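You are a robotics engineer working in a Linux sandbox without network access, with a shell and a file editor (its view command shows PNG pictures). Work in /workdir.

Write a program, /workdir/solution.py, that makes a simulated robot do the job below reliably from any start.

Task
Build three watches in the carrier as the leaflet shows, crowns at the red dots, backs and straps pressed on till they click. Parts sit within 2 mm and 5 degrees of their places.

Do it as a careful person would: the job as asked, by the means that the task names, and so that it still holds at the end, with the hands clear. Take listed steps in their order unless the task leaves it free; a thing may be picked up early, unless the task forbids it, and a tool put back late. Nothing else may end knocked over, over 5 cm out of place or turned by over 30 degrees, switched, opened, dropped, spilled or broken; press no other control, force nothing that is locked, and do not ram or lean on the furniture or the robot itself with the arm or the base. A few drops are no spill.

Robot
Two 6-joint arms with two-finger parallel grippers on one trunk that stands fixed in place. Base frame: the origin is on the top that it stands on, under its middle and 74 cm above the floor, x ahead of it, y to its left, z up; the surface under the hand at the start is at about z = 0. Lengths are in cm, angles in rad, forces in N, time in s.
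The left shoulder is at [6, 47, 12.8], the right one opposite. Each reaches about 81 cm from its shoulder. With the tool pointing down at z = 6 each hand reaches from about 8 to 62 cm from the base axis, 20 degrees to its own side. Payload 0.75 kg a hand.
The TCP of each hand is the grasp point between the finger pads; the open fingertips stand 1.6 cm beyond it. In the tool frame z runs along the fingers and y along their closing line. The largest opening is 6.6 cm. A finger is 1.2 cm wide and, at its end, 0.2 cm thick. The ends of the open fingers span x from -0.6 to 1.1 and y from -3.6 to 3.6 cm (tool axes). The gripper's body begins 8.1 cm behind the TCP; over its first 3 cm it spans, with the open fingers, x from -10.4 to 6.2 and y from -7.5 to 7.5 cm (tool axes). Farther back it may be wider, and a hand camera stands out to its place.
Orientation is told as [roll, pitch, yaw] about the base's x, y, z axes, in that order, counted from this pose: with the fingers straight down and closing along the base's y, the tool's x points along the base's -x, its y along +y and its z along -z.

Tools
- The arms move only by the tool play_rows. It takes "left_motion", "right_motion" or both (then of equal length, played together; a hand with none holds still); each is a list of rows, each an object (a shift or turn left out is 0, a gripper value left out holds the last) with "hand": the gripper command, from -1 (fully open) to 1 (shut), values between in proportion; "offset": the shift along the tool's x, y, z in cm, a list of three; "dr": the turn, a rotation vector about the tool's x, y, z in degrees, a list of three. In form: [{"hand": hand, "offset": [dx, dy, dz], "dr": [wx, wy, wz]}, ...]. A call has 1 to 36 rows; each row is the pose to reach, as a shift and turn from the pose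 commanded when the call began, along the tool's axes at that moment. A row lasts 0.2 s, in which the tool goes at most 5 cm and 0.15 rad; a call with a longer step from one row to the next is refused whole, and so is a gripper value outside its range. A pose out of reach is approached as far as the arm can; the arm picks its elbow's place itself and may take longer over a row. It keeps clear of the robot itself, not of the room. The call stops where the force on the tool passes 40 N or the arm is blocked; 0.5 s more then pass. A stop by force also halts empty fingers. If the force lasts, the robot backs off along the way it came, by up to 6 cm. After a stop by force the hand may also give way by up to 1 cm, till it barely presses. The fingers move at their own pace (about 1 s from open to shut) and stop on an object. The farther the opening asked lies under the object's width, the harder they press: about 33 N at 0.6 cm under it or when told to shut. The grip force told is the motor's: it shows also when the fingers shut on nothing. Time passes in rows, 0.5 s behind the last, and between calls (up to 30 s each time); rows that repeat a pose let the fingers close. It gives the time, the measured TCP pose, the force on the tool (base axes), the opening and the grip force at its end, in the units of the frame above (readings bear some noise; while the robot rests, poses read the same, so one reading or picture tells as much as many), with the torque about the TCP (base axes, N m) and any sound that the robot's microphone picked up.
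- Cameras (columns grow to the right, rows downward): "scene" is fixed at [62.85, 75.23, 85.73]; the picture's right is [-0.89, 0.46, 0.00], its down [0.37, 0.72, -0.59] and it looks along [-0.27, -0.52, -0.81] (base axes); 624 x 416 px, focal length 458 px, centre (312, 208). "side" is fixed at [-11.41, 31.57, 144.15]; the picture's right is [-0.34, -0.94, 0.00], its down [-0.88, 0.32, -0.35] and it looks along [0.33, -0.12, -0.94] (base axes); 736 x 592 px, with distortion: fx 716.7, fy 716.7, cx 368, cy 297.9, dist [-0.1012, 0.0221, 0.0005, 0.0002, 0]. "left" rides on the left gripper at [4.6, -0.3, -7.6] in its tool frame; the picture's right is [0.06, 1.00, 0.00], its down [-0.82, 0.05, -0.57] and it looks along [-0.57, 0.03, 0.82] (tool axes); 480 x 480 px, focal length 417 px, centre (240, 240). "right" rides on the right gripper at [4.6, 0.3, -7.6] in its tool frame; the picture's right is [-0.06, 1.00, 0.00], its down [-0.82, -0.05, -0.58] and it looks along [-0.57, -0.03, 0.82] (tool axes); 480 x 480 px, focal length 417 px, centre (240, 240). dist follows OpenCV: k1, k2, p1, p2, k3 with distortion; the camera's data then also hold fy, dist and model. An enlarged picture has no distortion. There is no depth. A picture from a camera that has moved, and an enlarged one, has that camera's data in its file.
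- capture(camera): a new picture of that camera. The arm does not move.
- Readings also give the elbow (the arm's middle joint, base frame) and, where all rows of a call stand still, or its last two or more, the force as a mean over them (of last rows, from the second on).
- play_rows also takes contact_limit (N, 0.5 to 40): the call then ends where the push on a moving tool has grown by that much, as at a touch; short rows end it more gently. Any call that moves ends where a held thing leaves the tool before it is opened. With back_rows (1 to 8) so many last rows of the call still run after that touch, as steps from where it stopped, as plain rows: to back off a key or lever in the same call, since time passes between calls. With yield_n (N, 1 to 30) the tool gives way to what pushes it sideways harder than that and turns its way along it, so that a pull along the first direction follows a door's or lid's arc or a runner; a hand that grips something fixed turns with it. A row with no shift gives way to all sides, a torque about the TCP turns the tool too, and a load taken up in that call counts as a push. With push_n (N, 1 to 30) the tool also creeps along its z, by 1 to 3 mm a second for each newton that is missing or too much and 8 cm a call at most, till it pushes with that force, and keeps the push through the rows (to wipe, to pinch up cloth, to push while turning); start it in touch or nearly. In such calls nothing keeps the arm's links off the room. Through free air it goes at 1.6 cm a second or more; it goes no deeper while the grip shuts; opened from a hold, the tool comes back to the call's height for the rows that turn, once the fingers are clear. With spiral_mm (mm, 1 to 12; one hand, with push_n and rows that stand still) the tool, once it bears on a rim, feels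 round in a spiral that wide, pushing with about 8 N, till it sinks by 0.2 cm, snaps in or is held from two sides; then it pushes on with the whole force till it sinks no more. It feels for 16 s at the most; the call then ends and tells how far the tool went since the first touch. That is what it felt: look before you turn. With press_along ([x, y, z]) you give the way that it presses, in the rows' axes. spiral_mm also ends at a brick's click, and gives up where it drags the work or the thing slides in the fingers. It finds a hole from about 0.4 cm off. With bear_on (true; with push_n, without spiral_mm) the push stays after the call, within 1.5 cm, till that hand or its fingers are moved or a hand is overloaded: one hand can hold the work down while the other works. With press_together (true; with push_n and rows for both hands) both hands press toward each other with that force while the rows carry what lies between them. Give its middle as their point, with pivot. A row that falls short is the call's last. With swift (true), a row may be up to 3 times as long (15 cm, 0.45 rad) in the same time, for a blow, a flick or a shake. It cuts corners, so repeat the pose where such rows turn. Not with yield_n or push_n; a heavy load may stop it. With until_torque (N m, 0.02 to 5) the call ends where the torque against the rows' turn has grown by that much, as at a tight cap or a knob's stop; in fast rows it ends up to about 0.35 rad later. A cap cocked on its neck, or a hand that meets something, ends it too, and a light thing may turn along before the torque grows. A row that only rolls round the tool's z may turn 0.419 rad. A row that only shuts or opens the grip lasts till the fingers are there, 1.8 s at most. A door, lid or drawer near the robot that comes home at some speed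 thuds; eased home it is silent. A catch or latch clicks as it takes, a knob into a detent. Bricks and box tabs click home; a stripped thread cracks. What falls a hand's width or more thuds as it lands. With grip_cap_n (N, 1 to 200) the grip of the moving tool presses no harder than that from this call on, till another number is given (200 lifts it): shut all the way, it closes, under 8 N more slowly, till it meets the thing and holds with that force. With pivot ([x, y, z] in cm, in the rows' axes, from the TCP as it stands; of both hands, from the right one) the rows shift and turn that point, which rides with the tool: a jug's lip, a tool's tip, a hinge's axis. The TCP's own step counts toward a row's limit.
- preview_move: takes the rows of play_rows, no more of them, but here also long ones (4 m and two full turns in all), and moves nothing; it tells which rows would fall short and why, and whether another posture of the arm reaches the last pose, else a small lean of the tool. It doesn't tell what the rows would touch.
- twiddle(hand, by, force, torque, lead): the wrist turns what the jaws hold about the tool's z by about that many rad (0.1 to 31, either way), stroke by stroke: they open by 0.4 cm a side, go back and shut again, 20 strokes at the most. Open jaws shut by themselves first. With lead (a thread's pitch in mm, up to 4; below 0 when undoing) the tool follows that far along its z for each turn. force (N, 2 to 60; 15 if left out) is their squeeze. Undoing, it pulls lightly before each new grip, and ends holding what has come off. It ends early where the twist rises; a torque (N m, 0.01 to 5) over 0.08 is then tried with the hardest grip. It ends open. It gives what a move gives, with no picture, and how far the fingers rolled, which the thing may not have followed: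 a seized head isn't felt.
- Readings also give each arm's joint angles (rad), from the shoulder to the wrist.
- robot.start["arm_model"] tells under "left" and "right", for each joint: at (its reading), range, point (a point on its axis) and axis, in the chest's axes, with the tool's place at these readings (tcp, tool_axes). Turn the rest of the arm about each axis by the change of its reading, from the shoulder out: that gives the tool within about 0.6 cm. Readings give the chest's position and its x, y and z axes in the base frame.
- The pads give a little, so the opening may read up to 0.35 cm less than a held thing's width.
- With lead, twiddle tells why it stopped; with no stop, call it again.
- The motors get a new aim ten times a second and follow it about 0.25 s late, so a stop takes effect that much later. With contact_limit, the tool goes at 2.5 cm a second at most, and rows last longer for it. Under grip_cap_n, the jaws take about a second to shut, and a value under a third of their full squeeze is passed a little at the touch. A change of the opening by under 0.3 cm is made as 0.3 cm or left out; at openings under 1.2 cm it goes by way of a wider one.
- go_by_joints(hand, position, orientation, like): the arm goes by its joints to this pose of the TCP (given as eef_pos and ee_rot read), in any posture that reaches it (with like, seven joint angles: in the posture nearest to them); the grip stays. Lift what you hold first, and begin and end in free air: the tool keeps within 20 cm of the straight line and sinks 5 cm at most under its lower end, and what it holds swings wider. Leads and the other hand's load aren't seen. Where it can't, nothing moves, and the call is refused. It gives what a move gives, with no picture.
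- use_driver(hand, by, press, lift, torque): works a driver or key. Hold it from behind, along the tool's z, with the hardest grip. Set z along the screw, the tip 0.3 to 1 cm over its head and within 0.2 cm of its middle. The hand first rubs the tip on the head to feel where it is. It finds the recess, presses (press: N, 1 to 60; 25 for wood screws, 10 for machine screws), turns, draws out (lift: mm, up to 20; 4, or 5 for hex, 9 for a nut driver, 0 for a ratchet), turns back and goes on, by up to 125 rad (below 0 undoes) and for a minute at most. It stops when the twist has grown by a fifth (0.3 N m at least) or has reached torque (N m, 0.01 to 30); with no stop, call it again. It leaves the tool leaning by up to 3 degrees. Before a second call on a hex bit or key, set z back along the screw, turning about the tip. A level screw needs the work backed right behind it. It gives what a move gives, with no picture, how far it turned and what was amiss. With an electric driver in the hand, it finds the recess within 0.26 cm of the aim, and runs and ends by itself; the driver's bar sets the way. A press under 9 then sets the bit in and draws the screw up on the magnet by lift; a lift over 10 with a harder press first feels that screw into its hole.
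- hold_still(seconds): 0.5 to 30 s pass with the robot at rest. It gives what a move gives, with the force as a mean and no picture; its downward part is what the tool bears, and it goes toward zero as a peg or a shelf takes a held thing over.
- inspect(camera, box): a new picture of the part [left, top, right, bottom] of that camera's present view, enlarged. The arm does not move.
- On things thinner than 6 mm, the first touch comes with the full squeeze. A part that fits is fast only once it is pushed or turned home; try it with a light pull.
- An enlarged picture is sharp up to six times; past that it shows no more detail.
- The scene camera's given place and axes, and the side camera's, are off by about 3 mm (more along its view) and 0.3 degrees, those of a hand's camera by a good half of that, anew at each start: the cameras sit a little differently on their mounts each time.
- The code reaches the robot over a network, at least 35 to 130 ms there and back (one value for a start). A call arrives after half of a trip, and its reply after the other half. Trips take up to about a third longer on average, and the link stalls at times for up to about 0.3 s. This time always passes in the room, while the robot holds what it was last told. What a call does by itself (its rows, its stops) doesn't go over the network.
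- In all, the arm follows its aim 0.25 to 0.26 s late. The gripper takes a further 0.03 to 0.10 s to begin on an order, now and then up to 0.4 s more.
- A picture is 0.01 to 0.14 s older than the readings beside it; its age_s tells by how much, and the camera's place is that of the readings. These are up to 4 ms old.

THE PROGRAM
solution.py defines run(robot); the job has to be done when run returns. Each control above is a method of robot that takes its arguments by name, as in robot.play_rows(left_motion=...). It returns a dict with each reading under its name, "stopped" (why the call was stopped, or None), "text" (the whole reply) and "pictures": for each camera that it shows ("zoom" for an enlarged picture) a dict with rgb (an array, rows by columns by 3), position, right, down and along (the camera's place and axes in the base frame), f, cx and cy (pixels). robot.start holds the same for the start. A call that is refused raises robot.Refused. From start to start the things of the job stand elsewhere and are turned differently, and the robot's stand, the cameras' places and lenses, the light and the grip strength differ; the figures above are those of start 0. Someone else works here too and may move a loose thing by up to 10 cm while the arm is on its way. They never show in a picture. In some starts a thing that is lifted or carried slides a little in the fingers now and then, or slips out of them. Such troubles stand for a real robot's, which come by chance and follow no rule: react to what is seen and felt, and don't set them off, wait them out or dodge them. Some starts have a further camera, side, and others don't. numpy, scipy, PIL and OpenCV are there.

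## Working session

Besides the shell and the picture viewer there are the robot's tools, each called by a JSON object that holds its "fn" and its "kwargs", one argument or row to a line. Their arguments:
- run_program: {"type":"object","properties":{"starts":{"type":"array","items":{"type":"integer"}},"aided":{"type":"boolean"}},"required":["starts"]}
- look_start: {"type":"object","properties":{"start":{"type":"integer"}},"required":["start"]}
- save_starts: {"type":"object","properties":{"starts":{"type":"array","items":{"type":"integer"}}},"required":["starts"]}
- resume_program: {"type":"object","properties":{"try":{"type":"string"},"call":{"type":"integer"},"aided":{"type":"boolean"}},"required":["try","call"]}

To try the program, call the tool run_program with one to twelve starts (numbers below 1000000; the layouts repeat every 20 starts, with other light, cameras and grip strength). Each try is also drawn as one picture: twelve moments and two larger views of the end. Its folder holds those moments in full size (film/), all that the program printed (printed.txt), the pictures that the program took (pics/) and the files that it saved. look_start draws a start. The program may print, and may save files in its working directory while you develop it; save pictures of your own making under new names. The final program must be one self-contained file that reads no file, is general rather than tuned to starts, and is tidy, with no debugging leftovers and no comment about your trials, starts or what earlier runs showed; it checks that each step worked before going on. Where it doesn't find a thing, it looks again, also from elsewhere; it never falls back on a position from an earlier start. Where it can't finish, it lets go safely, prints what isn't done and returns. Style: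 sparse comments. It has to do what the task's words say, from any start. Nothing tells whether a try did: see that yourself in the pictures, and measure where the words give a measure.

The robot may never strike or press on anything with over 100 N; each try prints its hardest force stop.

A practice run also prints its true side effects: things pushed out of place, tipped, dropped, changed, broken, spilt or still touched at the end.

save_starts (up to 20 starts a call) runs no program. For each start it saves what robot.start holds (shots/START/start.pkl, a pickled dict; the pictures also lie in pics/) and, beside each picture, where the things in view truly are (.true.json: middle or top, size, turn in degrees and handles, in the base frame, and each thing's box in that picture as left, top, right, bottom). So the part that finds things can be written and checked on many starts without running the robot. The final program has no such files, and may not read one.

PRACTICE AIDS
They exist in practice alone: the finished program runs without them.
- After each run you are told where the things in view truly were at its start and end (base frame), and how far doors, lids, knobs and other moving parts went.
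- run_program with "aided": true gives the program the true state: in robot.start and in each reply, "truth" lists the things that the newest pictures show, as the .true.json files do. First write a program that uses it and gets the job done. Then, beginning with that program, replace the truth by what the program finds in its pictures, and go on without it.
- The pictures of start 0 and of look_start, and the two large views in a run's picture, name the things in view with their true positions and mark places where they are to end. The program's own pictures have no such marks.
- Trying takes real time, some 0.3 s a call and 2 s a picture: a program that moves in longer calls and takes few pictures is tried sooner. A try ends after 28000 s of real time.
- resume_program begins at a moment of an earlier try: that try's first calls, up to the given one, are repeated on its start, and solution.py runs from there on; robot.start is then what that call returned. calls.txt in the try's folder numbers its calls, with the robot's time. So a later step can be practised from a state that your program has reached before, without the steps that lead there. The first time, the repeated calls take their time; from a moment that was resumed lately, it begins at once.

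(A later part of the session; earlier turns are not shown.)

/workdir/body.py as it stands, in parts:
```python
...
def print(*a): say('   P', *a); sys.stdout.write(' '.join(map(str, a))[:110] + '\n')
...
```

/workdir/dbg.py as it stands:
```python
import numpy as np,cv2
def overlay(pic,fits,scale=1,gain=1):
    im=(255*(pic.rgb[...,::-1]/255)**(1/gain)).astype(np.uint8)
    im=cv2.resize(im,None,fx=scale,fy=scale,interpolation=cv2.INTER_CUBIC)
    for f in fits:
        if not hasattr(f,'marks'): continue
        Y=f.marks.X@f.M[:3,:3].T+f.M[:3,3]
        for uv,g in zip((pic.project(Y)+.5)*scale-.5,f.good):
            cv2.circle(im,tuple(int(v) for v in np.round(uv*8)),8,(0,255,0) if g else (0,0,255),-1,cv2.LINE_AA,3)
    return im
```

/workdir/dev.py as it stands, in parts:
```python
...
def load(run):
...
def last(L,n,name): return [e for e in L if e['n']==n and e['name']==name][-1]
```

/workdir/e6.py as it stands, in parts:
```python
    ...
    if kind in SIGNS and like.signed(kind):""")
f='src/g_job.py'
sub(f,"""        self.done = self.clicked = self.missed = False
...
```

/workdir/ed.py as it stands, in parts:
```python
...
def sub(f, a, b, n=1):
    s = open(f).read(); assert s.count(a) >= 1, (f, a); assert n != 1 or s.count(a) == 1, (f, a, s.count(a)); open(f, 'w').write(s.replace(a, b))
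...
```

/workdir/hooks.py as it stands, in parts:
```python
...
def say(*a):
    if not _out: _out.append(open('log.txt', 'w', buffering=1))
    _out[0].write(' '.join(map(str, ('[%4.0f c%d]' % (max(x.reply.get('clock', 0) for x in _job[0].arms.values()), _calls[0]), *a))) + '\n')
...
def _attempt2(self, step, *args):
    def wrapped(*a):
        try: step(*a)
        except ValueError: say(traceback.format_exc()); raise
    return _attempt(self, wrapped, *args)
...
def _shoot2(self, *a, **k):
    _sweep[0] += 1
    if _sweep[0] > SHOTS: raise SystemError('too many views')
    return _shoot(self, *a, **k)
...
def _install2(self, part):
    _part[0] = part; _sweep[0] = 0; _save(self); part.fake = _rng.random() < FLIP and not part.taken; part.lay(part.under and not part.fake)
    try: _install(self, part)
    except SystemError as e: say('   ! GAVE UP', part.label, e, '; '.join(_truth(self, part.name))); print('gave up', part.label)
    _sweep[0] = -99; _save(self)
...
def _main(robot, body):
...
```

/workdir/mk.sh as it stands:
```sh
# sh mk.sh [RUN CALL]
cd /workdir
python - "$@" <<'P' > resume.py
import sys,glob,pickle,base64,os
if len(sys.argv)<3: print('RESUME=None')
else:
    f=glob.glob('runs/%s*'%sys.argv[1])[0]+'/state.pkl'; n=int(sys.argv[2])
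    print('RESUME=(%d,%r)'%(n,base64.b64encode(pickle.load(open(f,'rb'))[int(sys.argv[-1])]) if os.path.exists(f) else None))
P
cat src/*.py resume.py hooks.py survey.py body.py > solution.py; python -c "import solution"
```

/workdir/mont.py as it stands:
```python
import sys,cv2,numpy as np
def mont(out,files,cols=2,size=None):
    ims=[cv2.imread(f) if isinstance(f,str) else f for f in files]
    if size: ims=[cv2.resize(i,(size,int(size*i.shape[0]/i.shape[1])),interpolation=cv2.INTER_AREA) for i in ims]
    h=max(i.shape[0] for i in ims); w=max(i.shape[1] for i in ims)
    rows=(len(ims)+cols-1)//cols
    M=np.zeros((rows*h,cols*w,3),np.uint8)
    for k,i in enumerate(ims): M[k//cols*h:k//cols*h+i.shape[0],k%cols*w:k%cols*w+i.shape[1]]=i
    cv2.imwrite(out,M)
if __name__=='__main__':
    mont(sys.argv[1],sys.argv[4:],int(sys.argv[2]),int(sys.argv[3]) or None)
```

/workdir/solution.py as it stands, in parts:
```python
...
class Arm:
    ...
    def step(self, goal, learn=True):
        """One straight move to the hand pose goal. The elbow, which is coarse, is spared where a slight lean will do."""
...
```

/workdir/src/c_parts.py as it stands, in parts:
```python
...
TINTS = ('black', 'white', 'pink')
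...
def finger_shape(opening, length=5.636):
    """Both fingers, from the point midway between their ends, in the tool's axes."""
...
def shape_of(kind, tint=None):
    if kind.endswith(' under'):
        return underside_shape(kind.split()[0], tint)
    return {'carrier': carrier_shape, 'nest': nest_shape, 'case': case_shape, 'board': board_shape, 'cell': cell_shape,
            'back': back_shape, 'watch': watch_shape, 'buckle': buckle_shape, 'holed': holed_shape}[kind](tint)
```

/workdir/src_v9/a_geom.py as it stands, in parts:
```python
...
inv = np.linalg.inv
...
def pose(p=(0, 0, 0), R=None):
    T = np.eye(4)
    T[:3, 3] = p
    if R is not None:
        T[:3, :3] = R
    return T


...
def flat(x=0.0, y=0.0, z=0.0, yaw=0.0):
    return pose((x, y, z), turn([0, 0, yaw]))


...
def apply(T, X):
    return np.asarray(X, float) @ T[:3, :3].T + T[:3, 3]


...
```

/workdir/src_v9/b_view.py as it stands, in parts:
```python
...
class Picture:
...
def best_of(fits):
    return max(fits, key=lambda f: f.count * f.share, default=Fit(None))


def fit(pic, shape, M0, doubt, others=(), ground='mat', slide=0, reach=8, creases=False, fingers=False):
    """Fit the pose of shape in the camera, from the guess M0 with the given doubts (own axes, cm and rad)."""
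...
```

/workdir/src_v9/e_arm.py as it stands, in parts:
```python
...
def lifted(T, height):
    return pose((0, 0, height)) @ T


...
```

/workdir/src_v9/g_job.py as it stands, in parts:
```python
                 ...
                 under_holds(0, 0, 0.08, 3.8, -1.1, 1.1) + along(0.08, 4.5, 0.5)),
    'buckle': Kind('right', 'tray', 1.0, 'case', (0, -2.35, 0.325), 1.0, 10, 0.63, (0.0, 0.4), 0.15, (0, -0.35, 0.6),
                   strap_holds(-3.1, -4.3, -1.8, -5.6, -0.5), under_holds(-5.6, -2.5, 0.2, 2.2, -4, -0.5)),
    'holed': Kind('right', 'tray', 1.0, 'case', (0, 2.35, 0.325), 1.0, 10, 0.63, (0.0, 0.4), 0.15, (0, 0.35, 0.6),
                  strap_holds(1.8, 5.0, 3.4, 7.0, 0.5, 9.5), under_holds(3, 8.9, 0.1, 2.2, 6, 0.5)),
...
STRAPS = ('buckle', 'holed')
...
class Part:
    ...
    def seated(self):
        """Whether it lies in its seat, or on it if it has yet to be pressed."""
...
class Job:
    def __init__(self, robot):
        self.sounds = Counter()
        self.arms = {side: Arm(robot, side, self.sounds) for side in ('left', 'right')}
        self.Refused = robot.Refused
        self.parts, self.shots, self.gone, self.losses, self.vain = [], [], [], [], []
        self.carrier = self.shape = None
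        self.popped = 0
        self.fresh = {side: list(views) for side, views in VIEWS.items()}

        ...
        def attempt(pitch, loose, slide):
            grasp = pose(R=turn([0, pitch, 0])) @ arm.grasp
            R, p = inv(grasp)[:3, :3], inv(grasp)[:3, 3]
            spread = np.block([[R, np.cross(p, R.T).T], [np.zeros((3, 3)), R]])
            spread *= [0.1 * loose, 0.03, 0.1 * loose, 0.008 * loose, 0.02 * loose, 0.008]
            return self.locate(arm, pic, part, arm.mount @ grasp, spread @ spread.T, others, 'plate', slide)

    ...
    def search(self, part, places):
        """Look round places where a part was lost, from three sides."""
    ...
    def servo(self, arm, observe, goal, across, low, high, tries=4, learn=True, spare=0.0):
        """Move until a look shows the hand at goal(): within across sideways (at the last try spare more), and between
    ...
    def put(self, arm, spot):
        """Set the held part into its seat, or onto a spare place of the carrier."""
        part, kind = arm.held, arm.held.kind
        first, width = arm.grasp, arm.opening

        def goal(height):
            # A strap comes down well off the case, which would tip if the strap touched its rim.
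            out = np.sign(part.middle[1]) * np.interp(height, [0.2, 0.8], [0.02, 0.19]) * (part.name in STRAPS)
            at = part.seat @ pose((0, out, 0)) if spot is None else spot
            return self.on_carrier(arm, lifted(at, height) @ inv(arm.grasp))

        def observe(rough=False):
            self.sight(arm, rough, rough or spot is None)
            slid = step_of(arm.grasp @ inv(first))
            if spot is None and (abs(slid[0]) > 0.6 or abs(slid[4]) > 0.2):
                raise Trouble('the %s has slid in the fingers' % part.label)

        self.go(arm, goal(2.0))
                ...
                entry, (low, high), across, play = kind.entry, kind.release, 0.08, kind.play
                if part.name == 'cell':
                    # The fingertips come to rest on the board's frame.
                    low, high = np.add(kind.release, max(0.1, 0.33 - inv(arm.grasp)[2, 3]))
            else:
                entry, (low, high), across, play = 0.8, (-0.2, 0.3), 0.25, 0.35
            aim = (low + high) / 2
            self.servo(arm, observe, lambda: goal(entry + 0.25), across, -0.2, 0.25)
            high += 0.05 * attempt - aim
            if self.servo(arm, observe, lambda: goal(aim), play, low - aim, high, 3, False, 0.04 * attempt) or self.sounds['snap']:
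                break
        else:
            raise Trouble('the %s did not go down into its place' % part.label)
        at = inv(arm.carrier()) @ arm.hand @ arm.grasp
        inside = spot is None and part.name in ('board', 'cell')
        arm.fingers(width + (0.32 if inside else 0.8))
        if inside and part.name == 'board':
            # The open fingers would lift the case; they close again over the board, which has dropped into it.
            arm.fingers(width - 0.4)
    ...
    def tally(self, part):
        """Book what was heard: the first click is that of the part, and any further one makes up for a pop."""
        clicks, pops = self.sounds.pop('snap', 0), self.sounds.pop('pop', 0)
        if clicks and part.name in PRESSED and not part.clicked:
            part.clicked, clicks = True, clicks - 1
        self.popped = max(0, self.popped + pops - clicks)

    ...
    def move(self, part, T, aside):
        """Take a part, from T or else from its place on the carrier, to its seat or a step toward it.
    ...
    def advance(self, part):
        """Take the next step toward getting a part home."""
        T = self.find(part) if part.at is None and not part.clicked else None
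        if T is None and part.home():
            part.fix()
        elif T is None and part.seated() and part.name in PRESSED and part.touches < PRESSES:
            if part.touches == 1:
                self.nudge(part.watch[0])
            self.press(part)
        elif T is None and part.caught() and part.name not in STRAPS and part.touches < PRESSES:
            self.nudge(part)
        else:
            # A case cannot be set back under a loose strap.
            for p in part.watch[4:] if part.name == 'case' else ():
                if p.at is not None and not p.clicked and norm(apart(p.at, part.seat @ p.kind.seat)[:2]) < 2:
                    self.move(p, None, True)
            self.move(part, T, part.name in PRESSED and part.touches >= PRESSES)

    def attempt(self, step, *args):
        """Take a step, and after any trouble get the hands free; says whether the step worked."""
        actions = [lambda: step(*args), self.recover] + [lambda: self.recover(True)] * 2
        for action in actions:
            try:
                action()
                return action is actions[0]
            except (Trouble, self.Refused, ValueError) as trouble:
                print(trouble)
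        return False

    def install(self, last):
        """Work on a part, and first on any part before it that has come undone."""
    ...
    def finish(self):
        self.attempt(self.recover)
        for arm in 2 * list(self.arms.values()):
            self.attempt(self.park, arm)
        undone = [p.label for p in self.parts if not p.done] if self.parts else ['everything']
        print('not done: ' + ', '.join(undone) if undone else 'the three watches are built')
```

View /workdir/v/a.png

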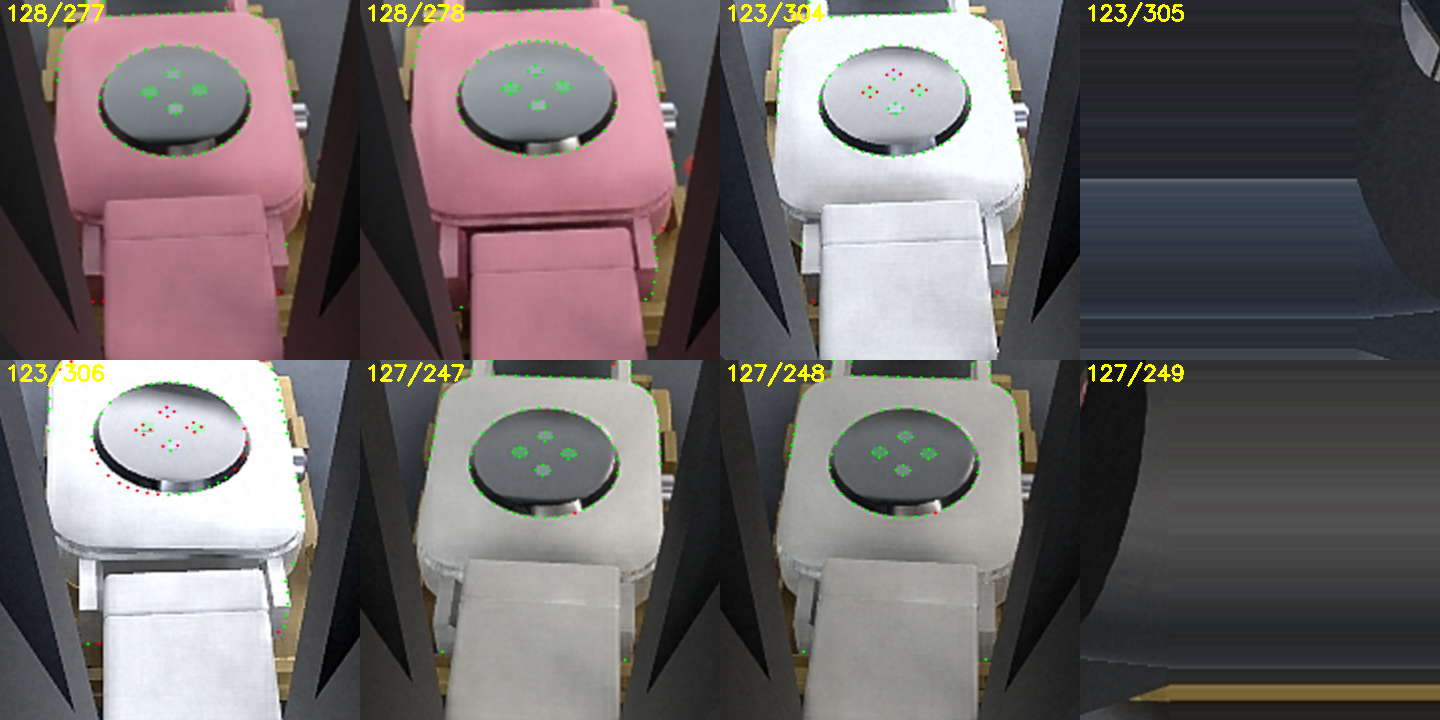

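```bash
cd /workdir && cat > zq.py <<'E'
from dev import *
import json
def fpic(run,name,mount,opening):
    d=json.load(open(f'runs/{run}/pics/{name}.json')); d['rgb']=cv2.imread(f'runs/{run}/pics/{name}.png')[...,::-1]
    p=Picture(d); p.eye=p.told; p.blocked=[(finger_shape(opening,8),mount)]; return p
def mount_of(side):
    pics,L=load('054_start127'); return [d['mount'] for d in pics.values() if d['side']==side][-1]
def carrier(p,C,others=lambda M:[]):
    car=shape_of('carrier',TINTS)
    f=best_of(fit(p,car,inv(p.eye)@C@pose((x,y,0)),[1,1,1,.06,.06,.06],others(inv(p.eye)@C)+p.blocked,'mat',40,16) for x in(-.8,0,.8) for y in (-.8,0,.8))
    return fit(p,car,f.M,[1,1,1,.03,.03,.03],others(f.M)+p.blocked,'mat',8,5.5)
if __name__=='__main__':
    mount=mount_of('left'); C=flat(35,0,1.4,-np.pi/2); W=pose((-8,0,0.035)); S=W@pose((0,-2.35,.325)); ims=[]
    G=None
    for name,h,op in (('749_left',.88,2.15),('751_left',.88,2.15),('753_left',.2,2.15),('758_left',.1,6.6)):
        p=fpic('059_start130',name,mount,op)
        f=carrier(p,C,lambda M:[(shape_of('buckle','black'),M@lifted(S,h))]+[(shape_of('watch','black'),M@W)]*(h>.5))
        g=fit(p,shape_of('buckle','black'),f.M@lifted(S,h) if G is None or op>3 else G,[.3,.3,.3,.03,.03,.03],[(shape_of('carrier',TINTS),f.M)]+[(shape_of('watch','black'),f.M@W)]*(h>.5)+p.blocked,'plate',10,5.5); G=g.M
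        o=[(shape_of('buckle','black'),g.M),(shape_of('carrier',TINTS),f.M)]+p.blocked
        w1=fit(p,shape_of('watch','black'),f.M@W,[0.1, 0.1, 0.003, 0.001, 0.001, 0.02],o,'plate',8,5.5)
        w2=fit(p,shape_of('watch','black'),f.M@W,[0.4, 0.4, 0.15, 0.05, 0.05, 0.1],o,'plate',25,11)
        print(name,'car %.2f %d'%(f.share,f.count),'strap %.2f'%g.share,(inv(f.M@S)@g.M)[:3,3].round(2),'watch',[(round(float(w.share),2),w.count,w.total) for w in(w1,w2)])
        ims.append(overlay(p,[f,g,w2],1,1.2)[::-1,::-1].copy())
    mont('v/a.png',ims,4)
E
python zq.py
```

```text
749_left car 0.97 127 strap 0.80 [-0.03 -0.06  0.93] watch [(0.62, 33, 53), (0.58, 29, 49)]
751_left car 0.98 132 strap 0.83 [-0.06 -0.01  0.91] watch [(0.63, 32, 50), (0.61, 27, 46)]
753_left car 0.82 145 strap 0.92 [ 0.06 -0.11  0.41] watch [(0.35, 18, 52), (0.4, 20, 49)]
758_left car 0.79 282 strap 0.80 [ 0.04 -0.05  0.11] watch [(0.19, 10, 57), (0.43, 27, 65)]
```

View /workdir/v/a.png

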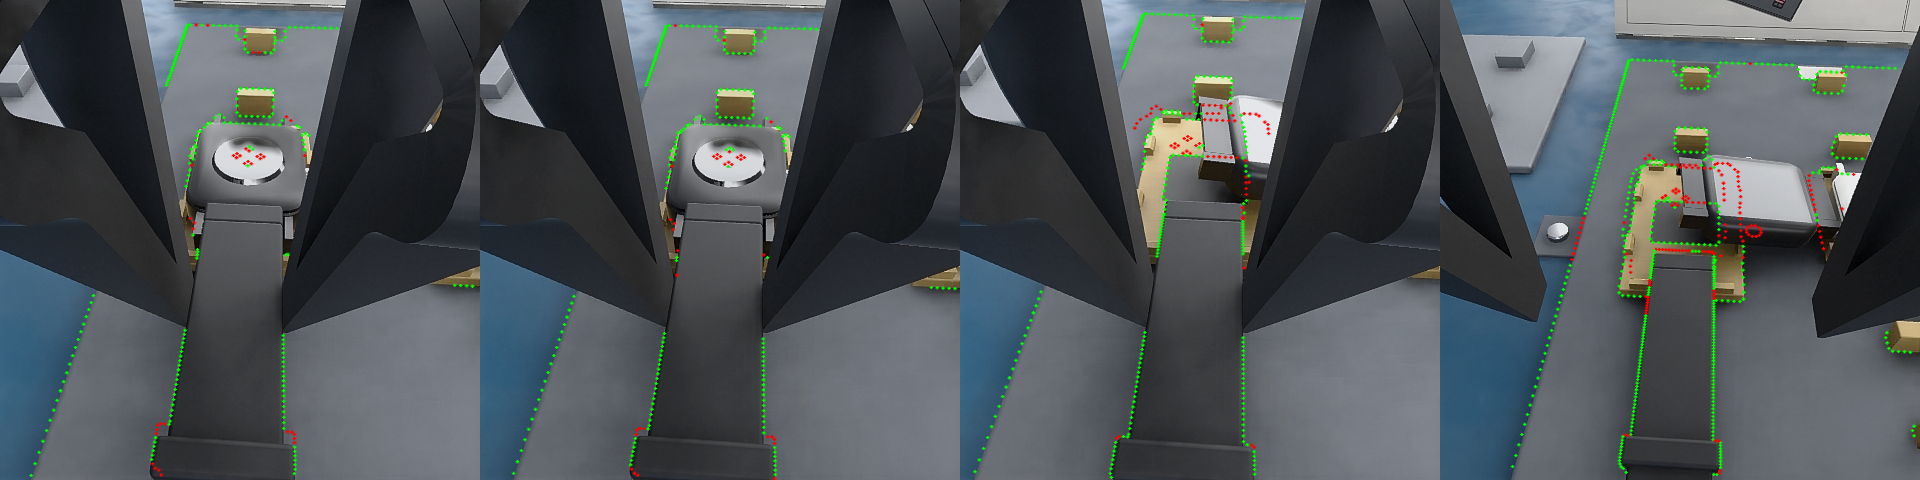

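```bash
cd /workdir && python - <<'E'
from zq import *
mount=mount_of('left')
for n in ('749','751','753'):
    p=fpic('059_start130',n+'_left',mount,2.15); H=p.told@mount
    print(n,H[:3,3].round(2),apply(H,(-3.1,0,0.25)).round(2),apply(H,(3.1,0,0.25)).round(2))
E
sed -n '744,760p' runs/059_start130/calls.txt
```

```text
749 [29.25  7.46  2.62] [32.34  7.17  2.81] [26.23  7.75  1.94]
751 [29.4   7.5   2.57] [32.49  7.2   2.76] [26.38  7.81  1.88]
753 [29.48  7.4   1.95] [32.57  7.1   2.14] [26.46  7.7   1.27]
744 1190.5 s play_rows
745 1190.6 s capture
746 1192.7 s play_rows
747 1194.3 s play_rows
748 1194.5 s capture
749 1196.1 s play_rows
750 1196.3 s capture
751 1198.9 s play_rows
752 1200.6 s play_rows
753 1203.1 s play_rows
754 1203.2 s capture
755 1205.2 s play_rows
756 1206.6 s play_rows
757 1206.8 s capture
758 1208.7 s play_rows
759 1208.8 s capture
760 1210.3 s play_rows
```

```bash
cd /workdir && cat > zr.py <<'E'
import re,glob,numpy as np
np.set_printoptions(suppress=True,linewidth=200)
num=lambda s:[float(v) for b in re.findall(r'\[([^\]]*)\]',s)[1:] for v in b.split()]
rows=[]
for f in sorted(glob.glob('runs/05[0-4]_start*/log.txt')+glob.glob('runs/04[0-9]_start*/log.txt')):
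    L=open(f).read().split('\n'); last=None
    for i,l in enumerate(L):
        m=re.search(r'seen p\d+ (buckle|holed) .* True',l)
        if m: last=(m[1],num(l))
        m=re.search(r'pressed (buckle|holed) strap of the (\w+) watch (\w+)',l)
        if m and last:
            s=-1 if m[1]=='buckle' else 1
            rows.append((s<0,m[2]=='black',s*last[1][1],last[1][2],m[3]=='True',int(f[5:8]))); last=None
R=np.array(rows,float); print(len(R),sorted(set(R[:,5])))
for bk in (1,0):
    print('buckle' if bk else 'holed','mean out',R[R[:,0]==bk,2].mean().round(3),'black',R[(R[:,0]==bk)&(R[:,1]==1),2].mean().round(3),R[(R[:,0]==bk)&(R[:,1]==1),2].std().round(3))
    for lo,hi in ((-1,-.05),(-.05,0),(0,.05),(.05,.1),(.1,.15),(.15,.2),(.2,.5)):
        k=(R[:,0]==bk)&(R[:,2]>=lo)&(R[:,2]<hi); print('  ',lo,hi,k.sum(),R[k,4].sum())
E
python zr.py
```

```text
320 [np.float64(41.0), np.float64(42.0), np.float64(44.0), np.float64(45.0), np.float64(48.0), np.float64(49.0), np.float64(50.0), np.float64(51.0), np.float64(53.0), np.float64(54.0)]
buckle mean out -0.012 black 0.005 0.099
   -1 -0.05 63 56.0
   -0.05 0 55 51.0
   0 0.05 19 16.0
   0.05 0.1 16 2.0
   0.1 0.15 6 3.0
   0.15 0.2 17 9.0
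   0.2 0.5 3 0.0
holed mean out -0.045 black -0.004 0.103
   -1 -0.05 77 70.0
   -0.05 0 38 34.0
   0 0.05 7 6.0
   0.05 0.1 9 7.0
   0.1 0.15 4 2.0
   0.15 0.2 4 3.0
   0.2 0.5 2 1.0
```

```bash
cd /workdir && cp -r src src_v10 && cat > e8.py <<'E'
from ed import *
f='src/g_job.py'
sub(f,"""(0, -2.35, 0.325), 1.0, 10, 0.63, (0.0, 0.4), 0.15""","""(0, -2.35, 0.325), 1.0, 10, 0.63, (0.08, 0.46), 0.15""")
sub(f,"""(0, 2.35, 0.325), 1.0, 10, 0.63, (0.0, 0.4), 0.15""","""(0, 2.35, 0.325), 1.0, 10, 0.63, (0.08, 0.46), 0.15""")
sub(f,"""        first, width = arm.grasp, arm.opening

        def goal(height):
            # A strap comes down well off the case, which would tip if the strap touched its rim.
            out = np.sign(part.middle[1]) * np.interp(height, [0.2, 0.8], [0.02, 0.19]) * (part.name in STRAPS)
            at = part.seat @ pose((0, out, 0)) if spot is None else spot
""","""        first, width = arm.grasp, arm.opening
        # A strap comes down well off the case, which would tip if the strap touched its rim, and then slides in.
        gap = 0.3 * np.sign(part.middle[1]) * (part.name in STRAPS and spot is None)

        def goal(height, off=gap):
            at = part.seat @ pose((0, off, 0)) if spot is None else spot
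""")
sub(f,"""            high += 0.05 * attempt - aim
            if self.servo(arm, observe, lambda: goal(aim), play, low - aim, high, 3, False, 0.04 * attempt) or self.sounds['snap']:
""","""            if gap:
                arm.step(goal(aim), False)
            low, high = low - aim, high + 0.05 * attempt - aim
            if self.servo(arm, observe, lambda: goal(aim, 0), play, low, high, 3, False, 0.04 * attempt) or self.sounds['snap']:
""")
sub(f,"""                    self.move(p, None, True)
""","""                    return self.move(p, None, True)
""")
E
python e8.py && cat > body.py <<'E'
VERBOSE=False; SHOTS=60; TRUTH=False
def print(*a): say('   P', *a)
def body(job):
    for a in job.arms.values(): a.sent = None; a.parked = False
    straps = [p for p in job.parts if p.name in STRAPS and not p.done]
    say('straps', [p.label for p in straps])
    white = [p for p in straps if p.tint == 'white' and p.name == 'buckle'][0]
    pink = [p for p in straps if p.tint == 'pink' and p.name == 'holed'][0]
    for part, n in ((white, 12), (pink, 10)):
        for k in range(n):
            if part.at is None or not part.seated():
                job.attempt(job.advance, part)
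            else:
                job.attempt(job.move, part, None, False)
            job.tally(part)
            if part.clicked: break
            case = part.watch[0]
            for _ in range(4):
                if not case.done: job.attempt(job.advance, case)
        job.install(part)
    job.finish()
def run(robot): _main(robot, body)
E
python - <<'E'
import pickle
print(sorted(pickle.load(open('/workdir/runs/054_start127/state.pkl','rb')))[-14:])
E
grep -n "INSTALL" runs/054_start127/log.txt | sed -n 12,15p | cut -c1-100; head -3 runs/056_start127/calls.txt; grep -o "RESUME=([0-9]*" runs/05[56]_start127/solution.py; sh mk.sh 054_start127 651
```

```text
[316, 361, 404, 472, 518, 593, 651, 1099, 1188, 1251, 1259, 1715, 1723, 2185]
500:[ 709 c518] INSTALL back of the white watch True real 773 MB 174
574:[ 817 c593] INSTALL buckle strap of the pink watch True real 876 MB 175
644:[ 909 c651] INSTALL buckle strap of the black watch True real 967 MB 175
1254:[1468 c1099] INSTALL buckle strap of the white watch False real 1525 MB 178
1 0.8 s go_by_joints
2 3.6 s play_rows
3 4.5 s go_by_joints
runs/055_start127/solution.py:RESUME=(651
runs/056_start127/solution.py:RESUME=(651
```

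{"fn": "resume_program", "kwargs": {
  "try": "054_start127",
  "call": 651
}}

```text
start 127: the program ran to its end; ended at 1732 s after 644 calls; force stops 0; side effects: none; picture: runs/060_start127/film.png
truly, at the start (base frame, cm): black watch case middle [9.7, 30.1, 0.5], turned -82.0 degrees; framed main board middle [39.5, 51.6, 1.5], turned -90.0 degrees; silver watch cell middle [31.9, 51.6, 1.5], turned -90.0 degrees; white watch case middle [19.8, 38.5, 0.5], turned -42.0 degrees; framed main board middle [39.5, 44.1, 1.5], turned -90.0 degrees; silver watch cell middle [31.9, 44.1, 1.5], turned -90.0 degrees; pink watch case middle [56.1, 32.2, 0.5], turned -54.0 degrees; framed main board middle [39.5, 36.6, 1.5], turned -90.0 degrees; silver watch cell middle [31.9, 36.6, 1.5], turned -90.0 degrees; black back cover middle [21.3, -27.1, 1.6], turned -95.0 degrees; black buckle strap middle [33.5, -27.6, 1.4], turned -95.0 degrees; black holed strap middle [34.5, -32.3, 1.3], turned -95.0 degrees; white back cover middle [22.6, -12.2, 1.6], turned -95.0 degrees; white buckle strap middle [35.2, -9.3, 1.4], turned -95.0 degrees; white holed strap middle [36.1, -14.0, 1.3], turned -95.0 degrees; pink back cover middle [22.0, -19.7, 1.6], turned -95.0 degrees
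truly, at the end (base frame, cm): black watch case middle [25.0, 17.9, 1.9], turned -90.0 degrees; white watch case middle [25.0, 9.9, 1.9], turned -90.0 degrees; pink watch case middle [25.0, 1.9, 1.9], turned -90.0 degrees; black back cover middle [25.0, 18.1, 2.6], turned -90.0 degrees; black buckle strap middle [18.1, 18.0, 2.2], turned -90.0 degrees; black holed strap middle [34.5, -32.3, 1.3], turned -95.0 degrees; white back cover middle [25.0, 10.0, 2.6], turned -89.0 degrees; white buckle strap middle [18.1, 9.9, 2.2], turned -89.0 degrees; white holed strap middle [36.1, -14.0, 1.3], turned -95.0 degrees; pink back cover middle [25.0, 2.0, 2.6], turned -90.0 degrees; pink buckle strap middle [18.1, 2.0, 2.2], turned -90.0 degrees; pink holed strap middle [33.3, 2.0, 2.1], turned -91.0 degrees; board rest middle [35.7, 44.1, 0.7], turned -90.0 degrees; strap rest middle [30.4, -20.4, 0.7], turned -95.0 degrees
```

```bash
cd /workdir && grep "seen p\|servo\|picked\|pressed\|   P \|nudged" runs/060_start127/log.txt | awk '/picked/{printf "\n%s ", $10; n=0; next} /servo/{s=$0; sub(/.*servo /,"",s); sub(/\] \[.*/,"]",s); if(++n==2) printf "down %s ", s; next} {s=$0; sub(/^\[[^]]*\] */,"",s); printf "| %s ", s; n=5}' | cut -c1-230
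```

```text
down True p7 [-0.04 -0.03  0.09] 
watch down True p10 [ 0.11  0.06 -0.1 ] | seen p11 buckle [ 3.99 -0.88 -0.84] [ 0.5 -0.2 -0.2] away 
watch down True p18 [-0.04 -0.04 -0.04] | seen p19 buckle [-0.    0.    0.17] [ 1.6 -0.3  0.2] True 
left down True p28 [-0.02  0.08  0.02] | seen p29 buckle [ 0.01 -0.    0.16] [1.4 0.  0.7] True 
left down True p36 [-0.01  0.05 -0.01] | seen p37 buckle [ 0.01 -0.    0.15] [ 1.5  0.1 -0.9] True 
left down True p43 [-0.05 -0.08 -0.13] | seen p44 buckle [0.02 0.02 0.16] [ 1.5  0.1 -0.3] True 
left down True p51 [ 0.01 -0.02 -0.  ] | seen p52 buckle [-0.01  0.    0.16] [ 1.4 -0.1  0.5] True 
left down True p59 [ 0.02  0.01 -0.05] | seen p60 buckle [-0.01  0.01  0.17] [ 1.6 -0.2  0.4] True 
left down True p66 [-0.02  0.05 -0.12] | seen p67 buckle [-0.    0.01  0.16] [1.4 0.4 0.1] True 
left down True p75 [-0.13 -0.02  0.02] | seen p76 buckle [-0.01 -0.26  0.06] [ 0.7  0.6 -1.4] False 
left down True p82 [ 0.01 -0.03 -0.1 ] | seen p83 buckle [-0.01  0.    0.16] [ 1.4 -0.5  1.4] True 
left down True p90 [0.07 0.02 0.05] | seen p91 buckle [-0.03  0.04  0.15] [ 1.5 -0.7  0.7] True 
left down True p98 [-0.01 -0.03 -0.03] | seen p99 buckle [-0.02  0.    0.14] [ 1.4 -0.4  0.9] True | pressed buckle strap of the white watch True popped 0 
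right down True p111 [0.07 0.08 0.08] | seen p112 holed [-0.01 -0.04  0.17] [-1.2  0.2  0.5] True 
left down True p120 [-0.04  0.04 -0.07] | seen p121 holed [-0.02 -0.08  0.21] [-1.7  0.1  0.4] True 
left down True p127 [-0.04  0.    0.03] | seen p128 holed [-0.   -0.04  0.15] [-1.6 -0.2  0.3] True 
left down True p136 [-0.01 -0.03  0.  ] | seen p137 holed [ 0.04 -0.05  0.18] [-1.6  0.2  1. ] True 
left down True p145 [-0.13 -0.07 -0.01] | seen p146 holed [ 0.03 -0.07  0.19] [-1.6  0.1  0.3] True 
left down True p152 [-0.01  0.03  0.04] | seen p153 holed [-0.01 -0.04  0.18] [-1.7  0.6 -0.3] True 
left down True p160 [-0.03 -0.    0.07] | seen p161 holed [-0.02 -0.05  0.18] [-1.7  0.   1. ] True 
left down True p168 [-0.02 -0.02 -0.08] | seen p169 holed [-0.01 -0.07  0.18] [-1.3  0.6 -0.7] True 
left down True p177 [ 0.01 -0.08 -0.05] | seen p178 holed [ 0.03 -0.06  0.19] [-1.6  0.5 -0.3] True 
left | P the holed strap of the pink watch has slid in the fingers | seen p187 holed [-4.05  0.54 -0.69] [-1.5 -0.3 -0.1] away 
left down True p197 [-0.03 -0.08  0.13] | seen p198 holed [ 0.01 -0.07  0.18] [-1.6 -0.  -0.1] True | pressed holed strap of the pink watch True popped 0 | P not done: holed strap of the black watch, holed strap of the white watch
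```

```bash
cd /workdir && cat > e9.py <<'E'
from ed import *
f='src/g_job.py'
sub(f,"except (Trouble, self.Refused, ValueError) as trouble:","except Exception as trouble:")
sub(f,"        self.Refused = robot.Refused\n","")
sub('hooks.py',"raise SystemError('too many views')","raise KeyboardInterrupt('too many views')")
sub('hooks.py',"except SystemError as e:","except KeyboardInterrupt as e:")
sub('hooks.py',"        except ValueError: say(traceback.format_exc()); raise","        except Trouble: raise\n        except Exception: say(traceback.format_exc()); raise")
E
python e9.py; cp body_un.py body.py; cat body.py; sh mk.sh; cat sm.sh
```

```text
VERBOSE=True; SHOTS=60; TRUTH=False
def print(*a): say('   P', *a); sys.stdout.write(' '.join(map(str, a))[:110] + '\n')
def body(job):
    try: job.build()
    finally: job.finish()
def run(robot): _main(robot, body)
# summary of the notable lines
for r in "$@"; do for d in runs/$r*; do echo == $d; grep -E '^\[.*\](   ! |   EVENT|   TRUTH|   servo False| INSTALL.*False|  seen.*False|  pressed.*False| Traceback)' $d/log.txt | grep -v "heard: snap" | cut -c1-${W:-150} | head -${N:-30}; done; done
```

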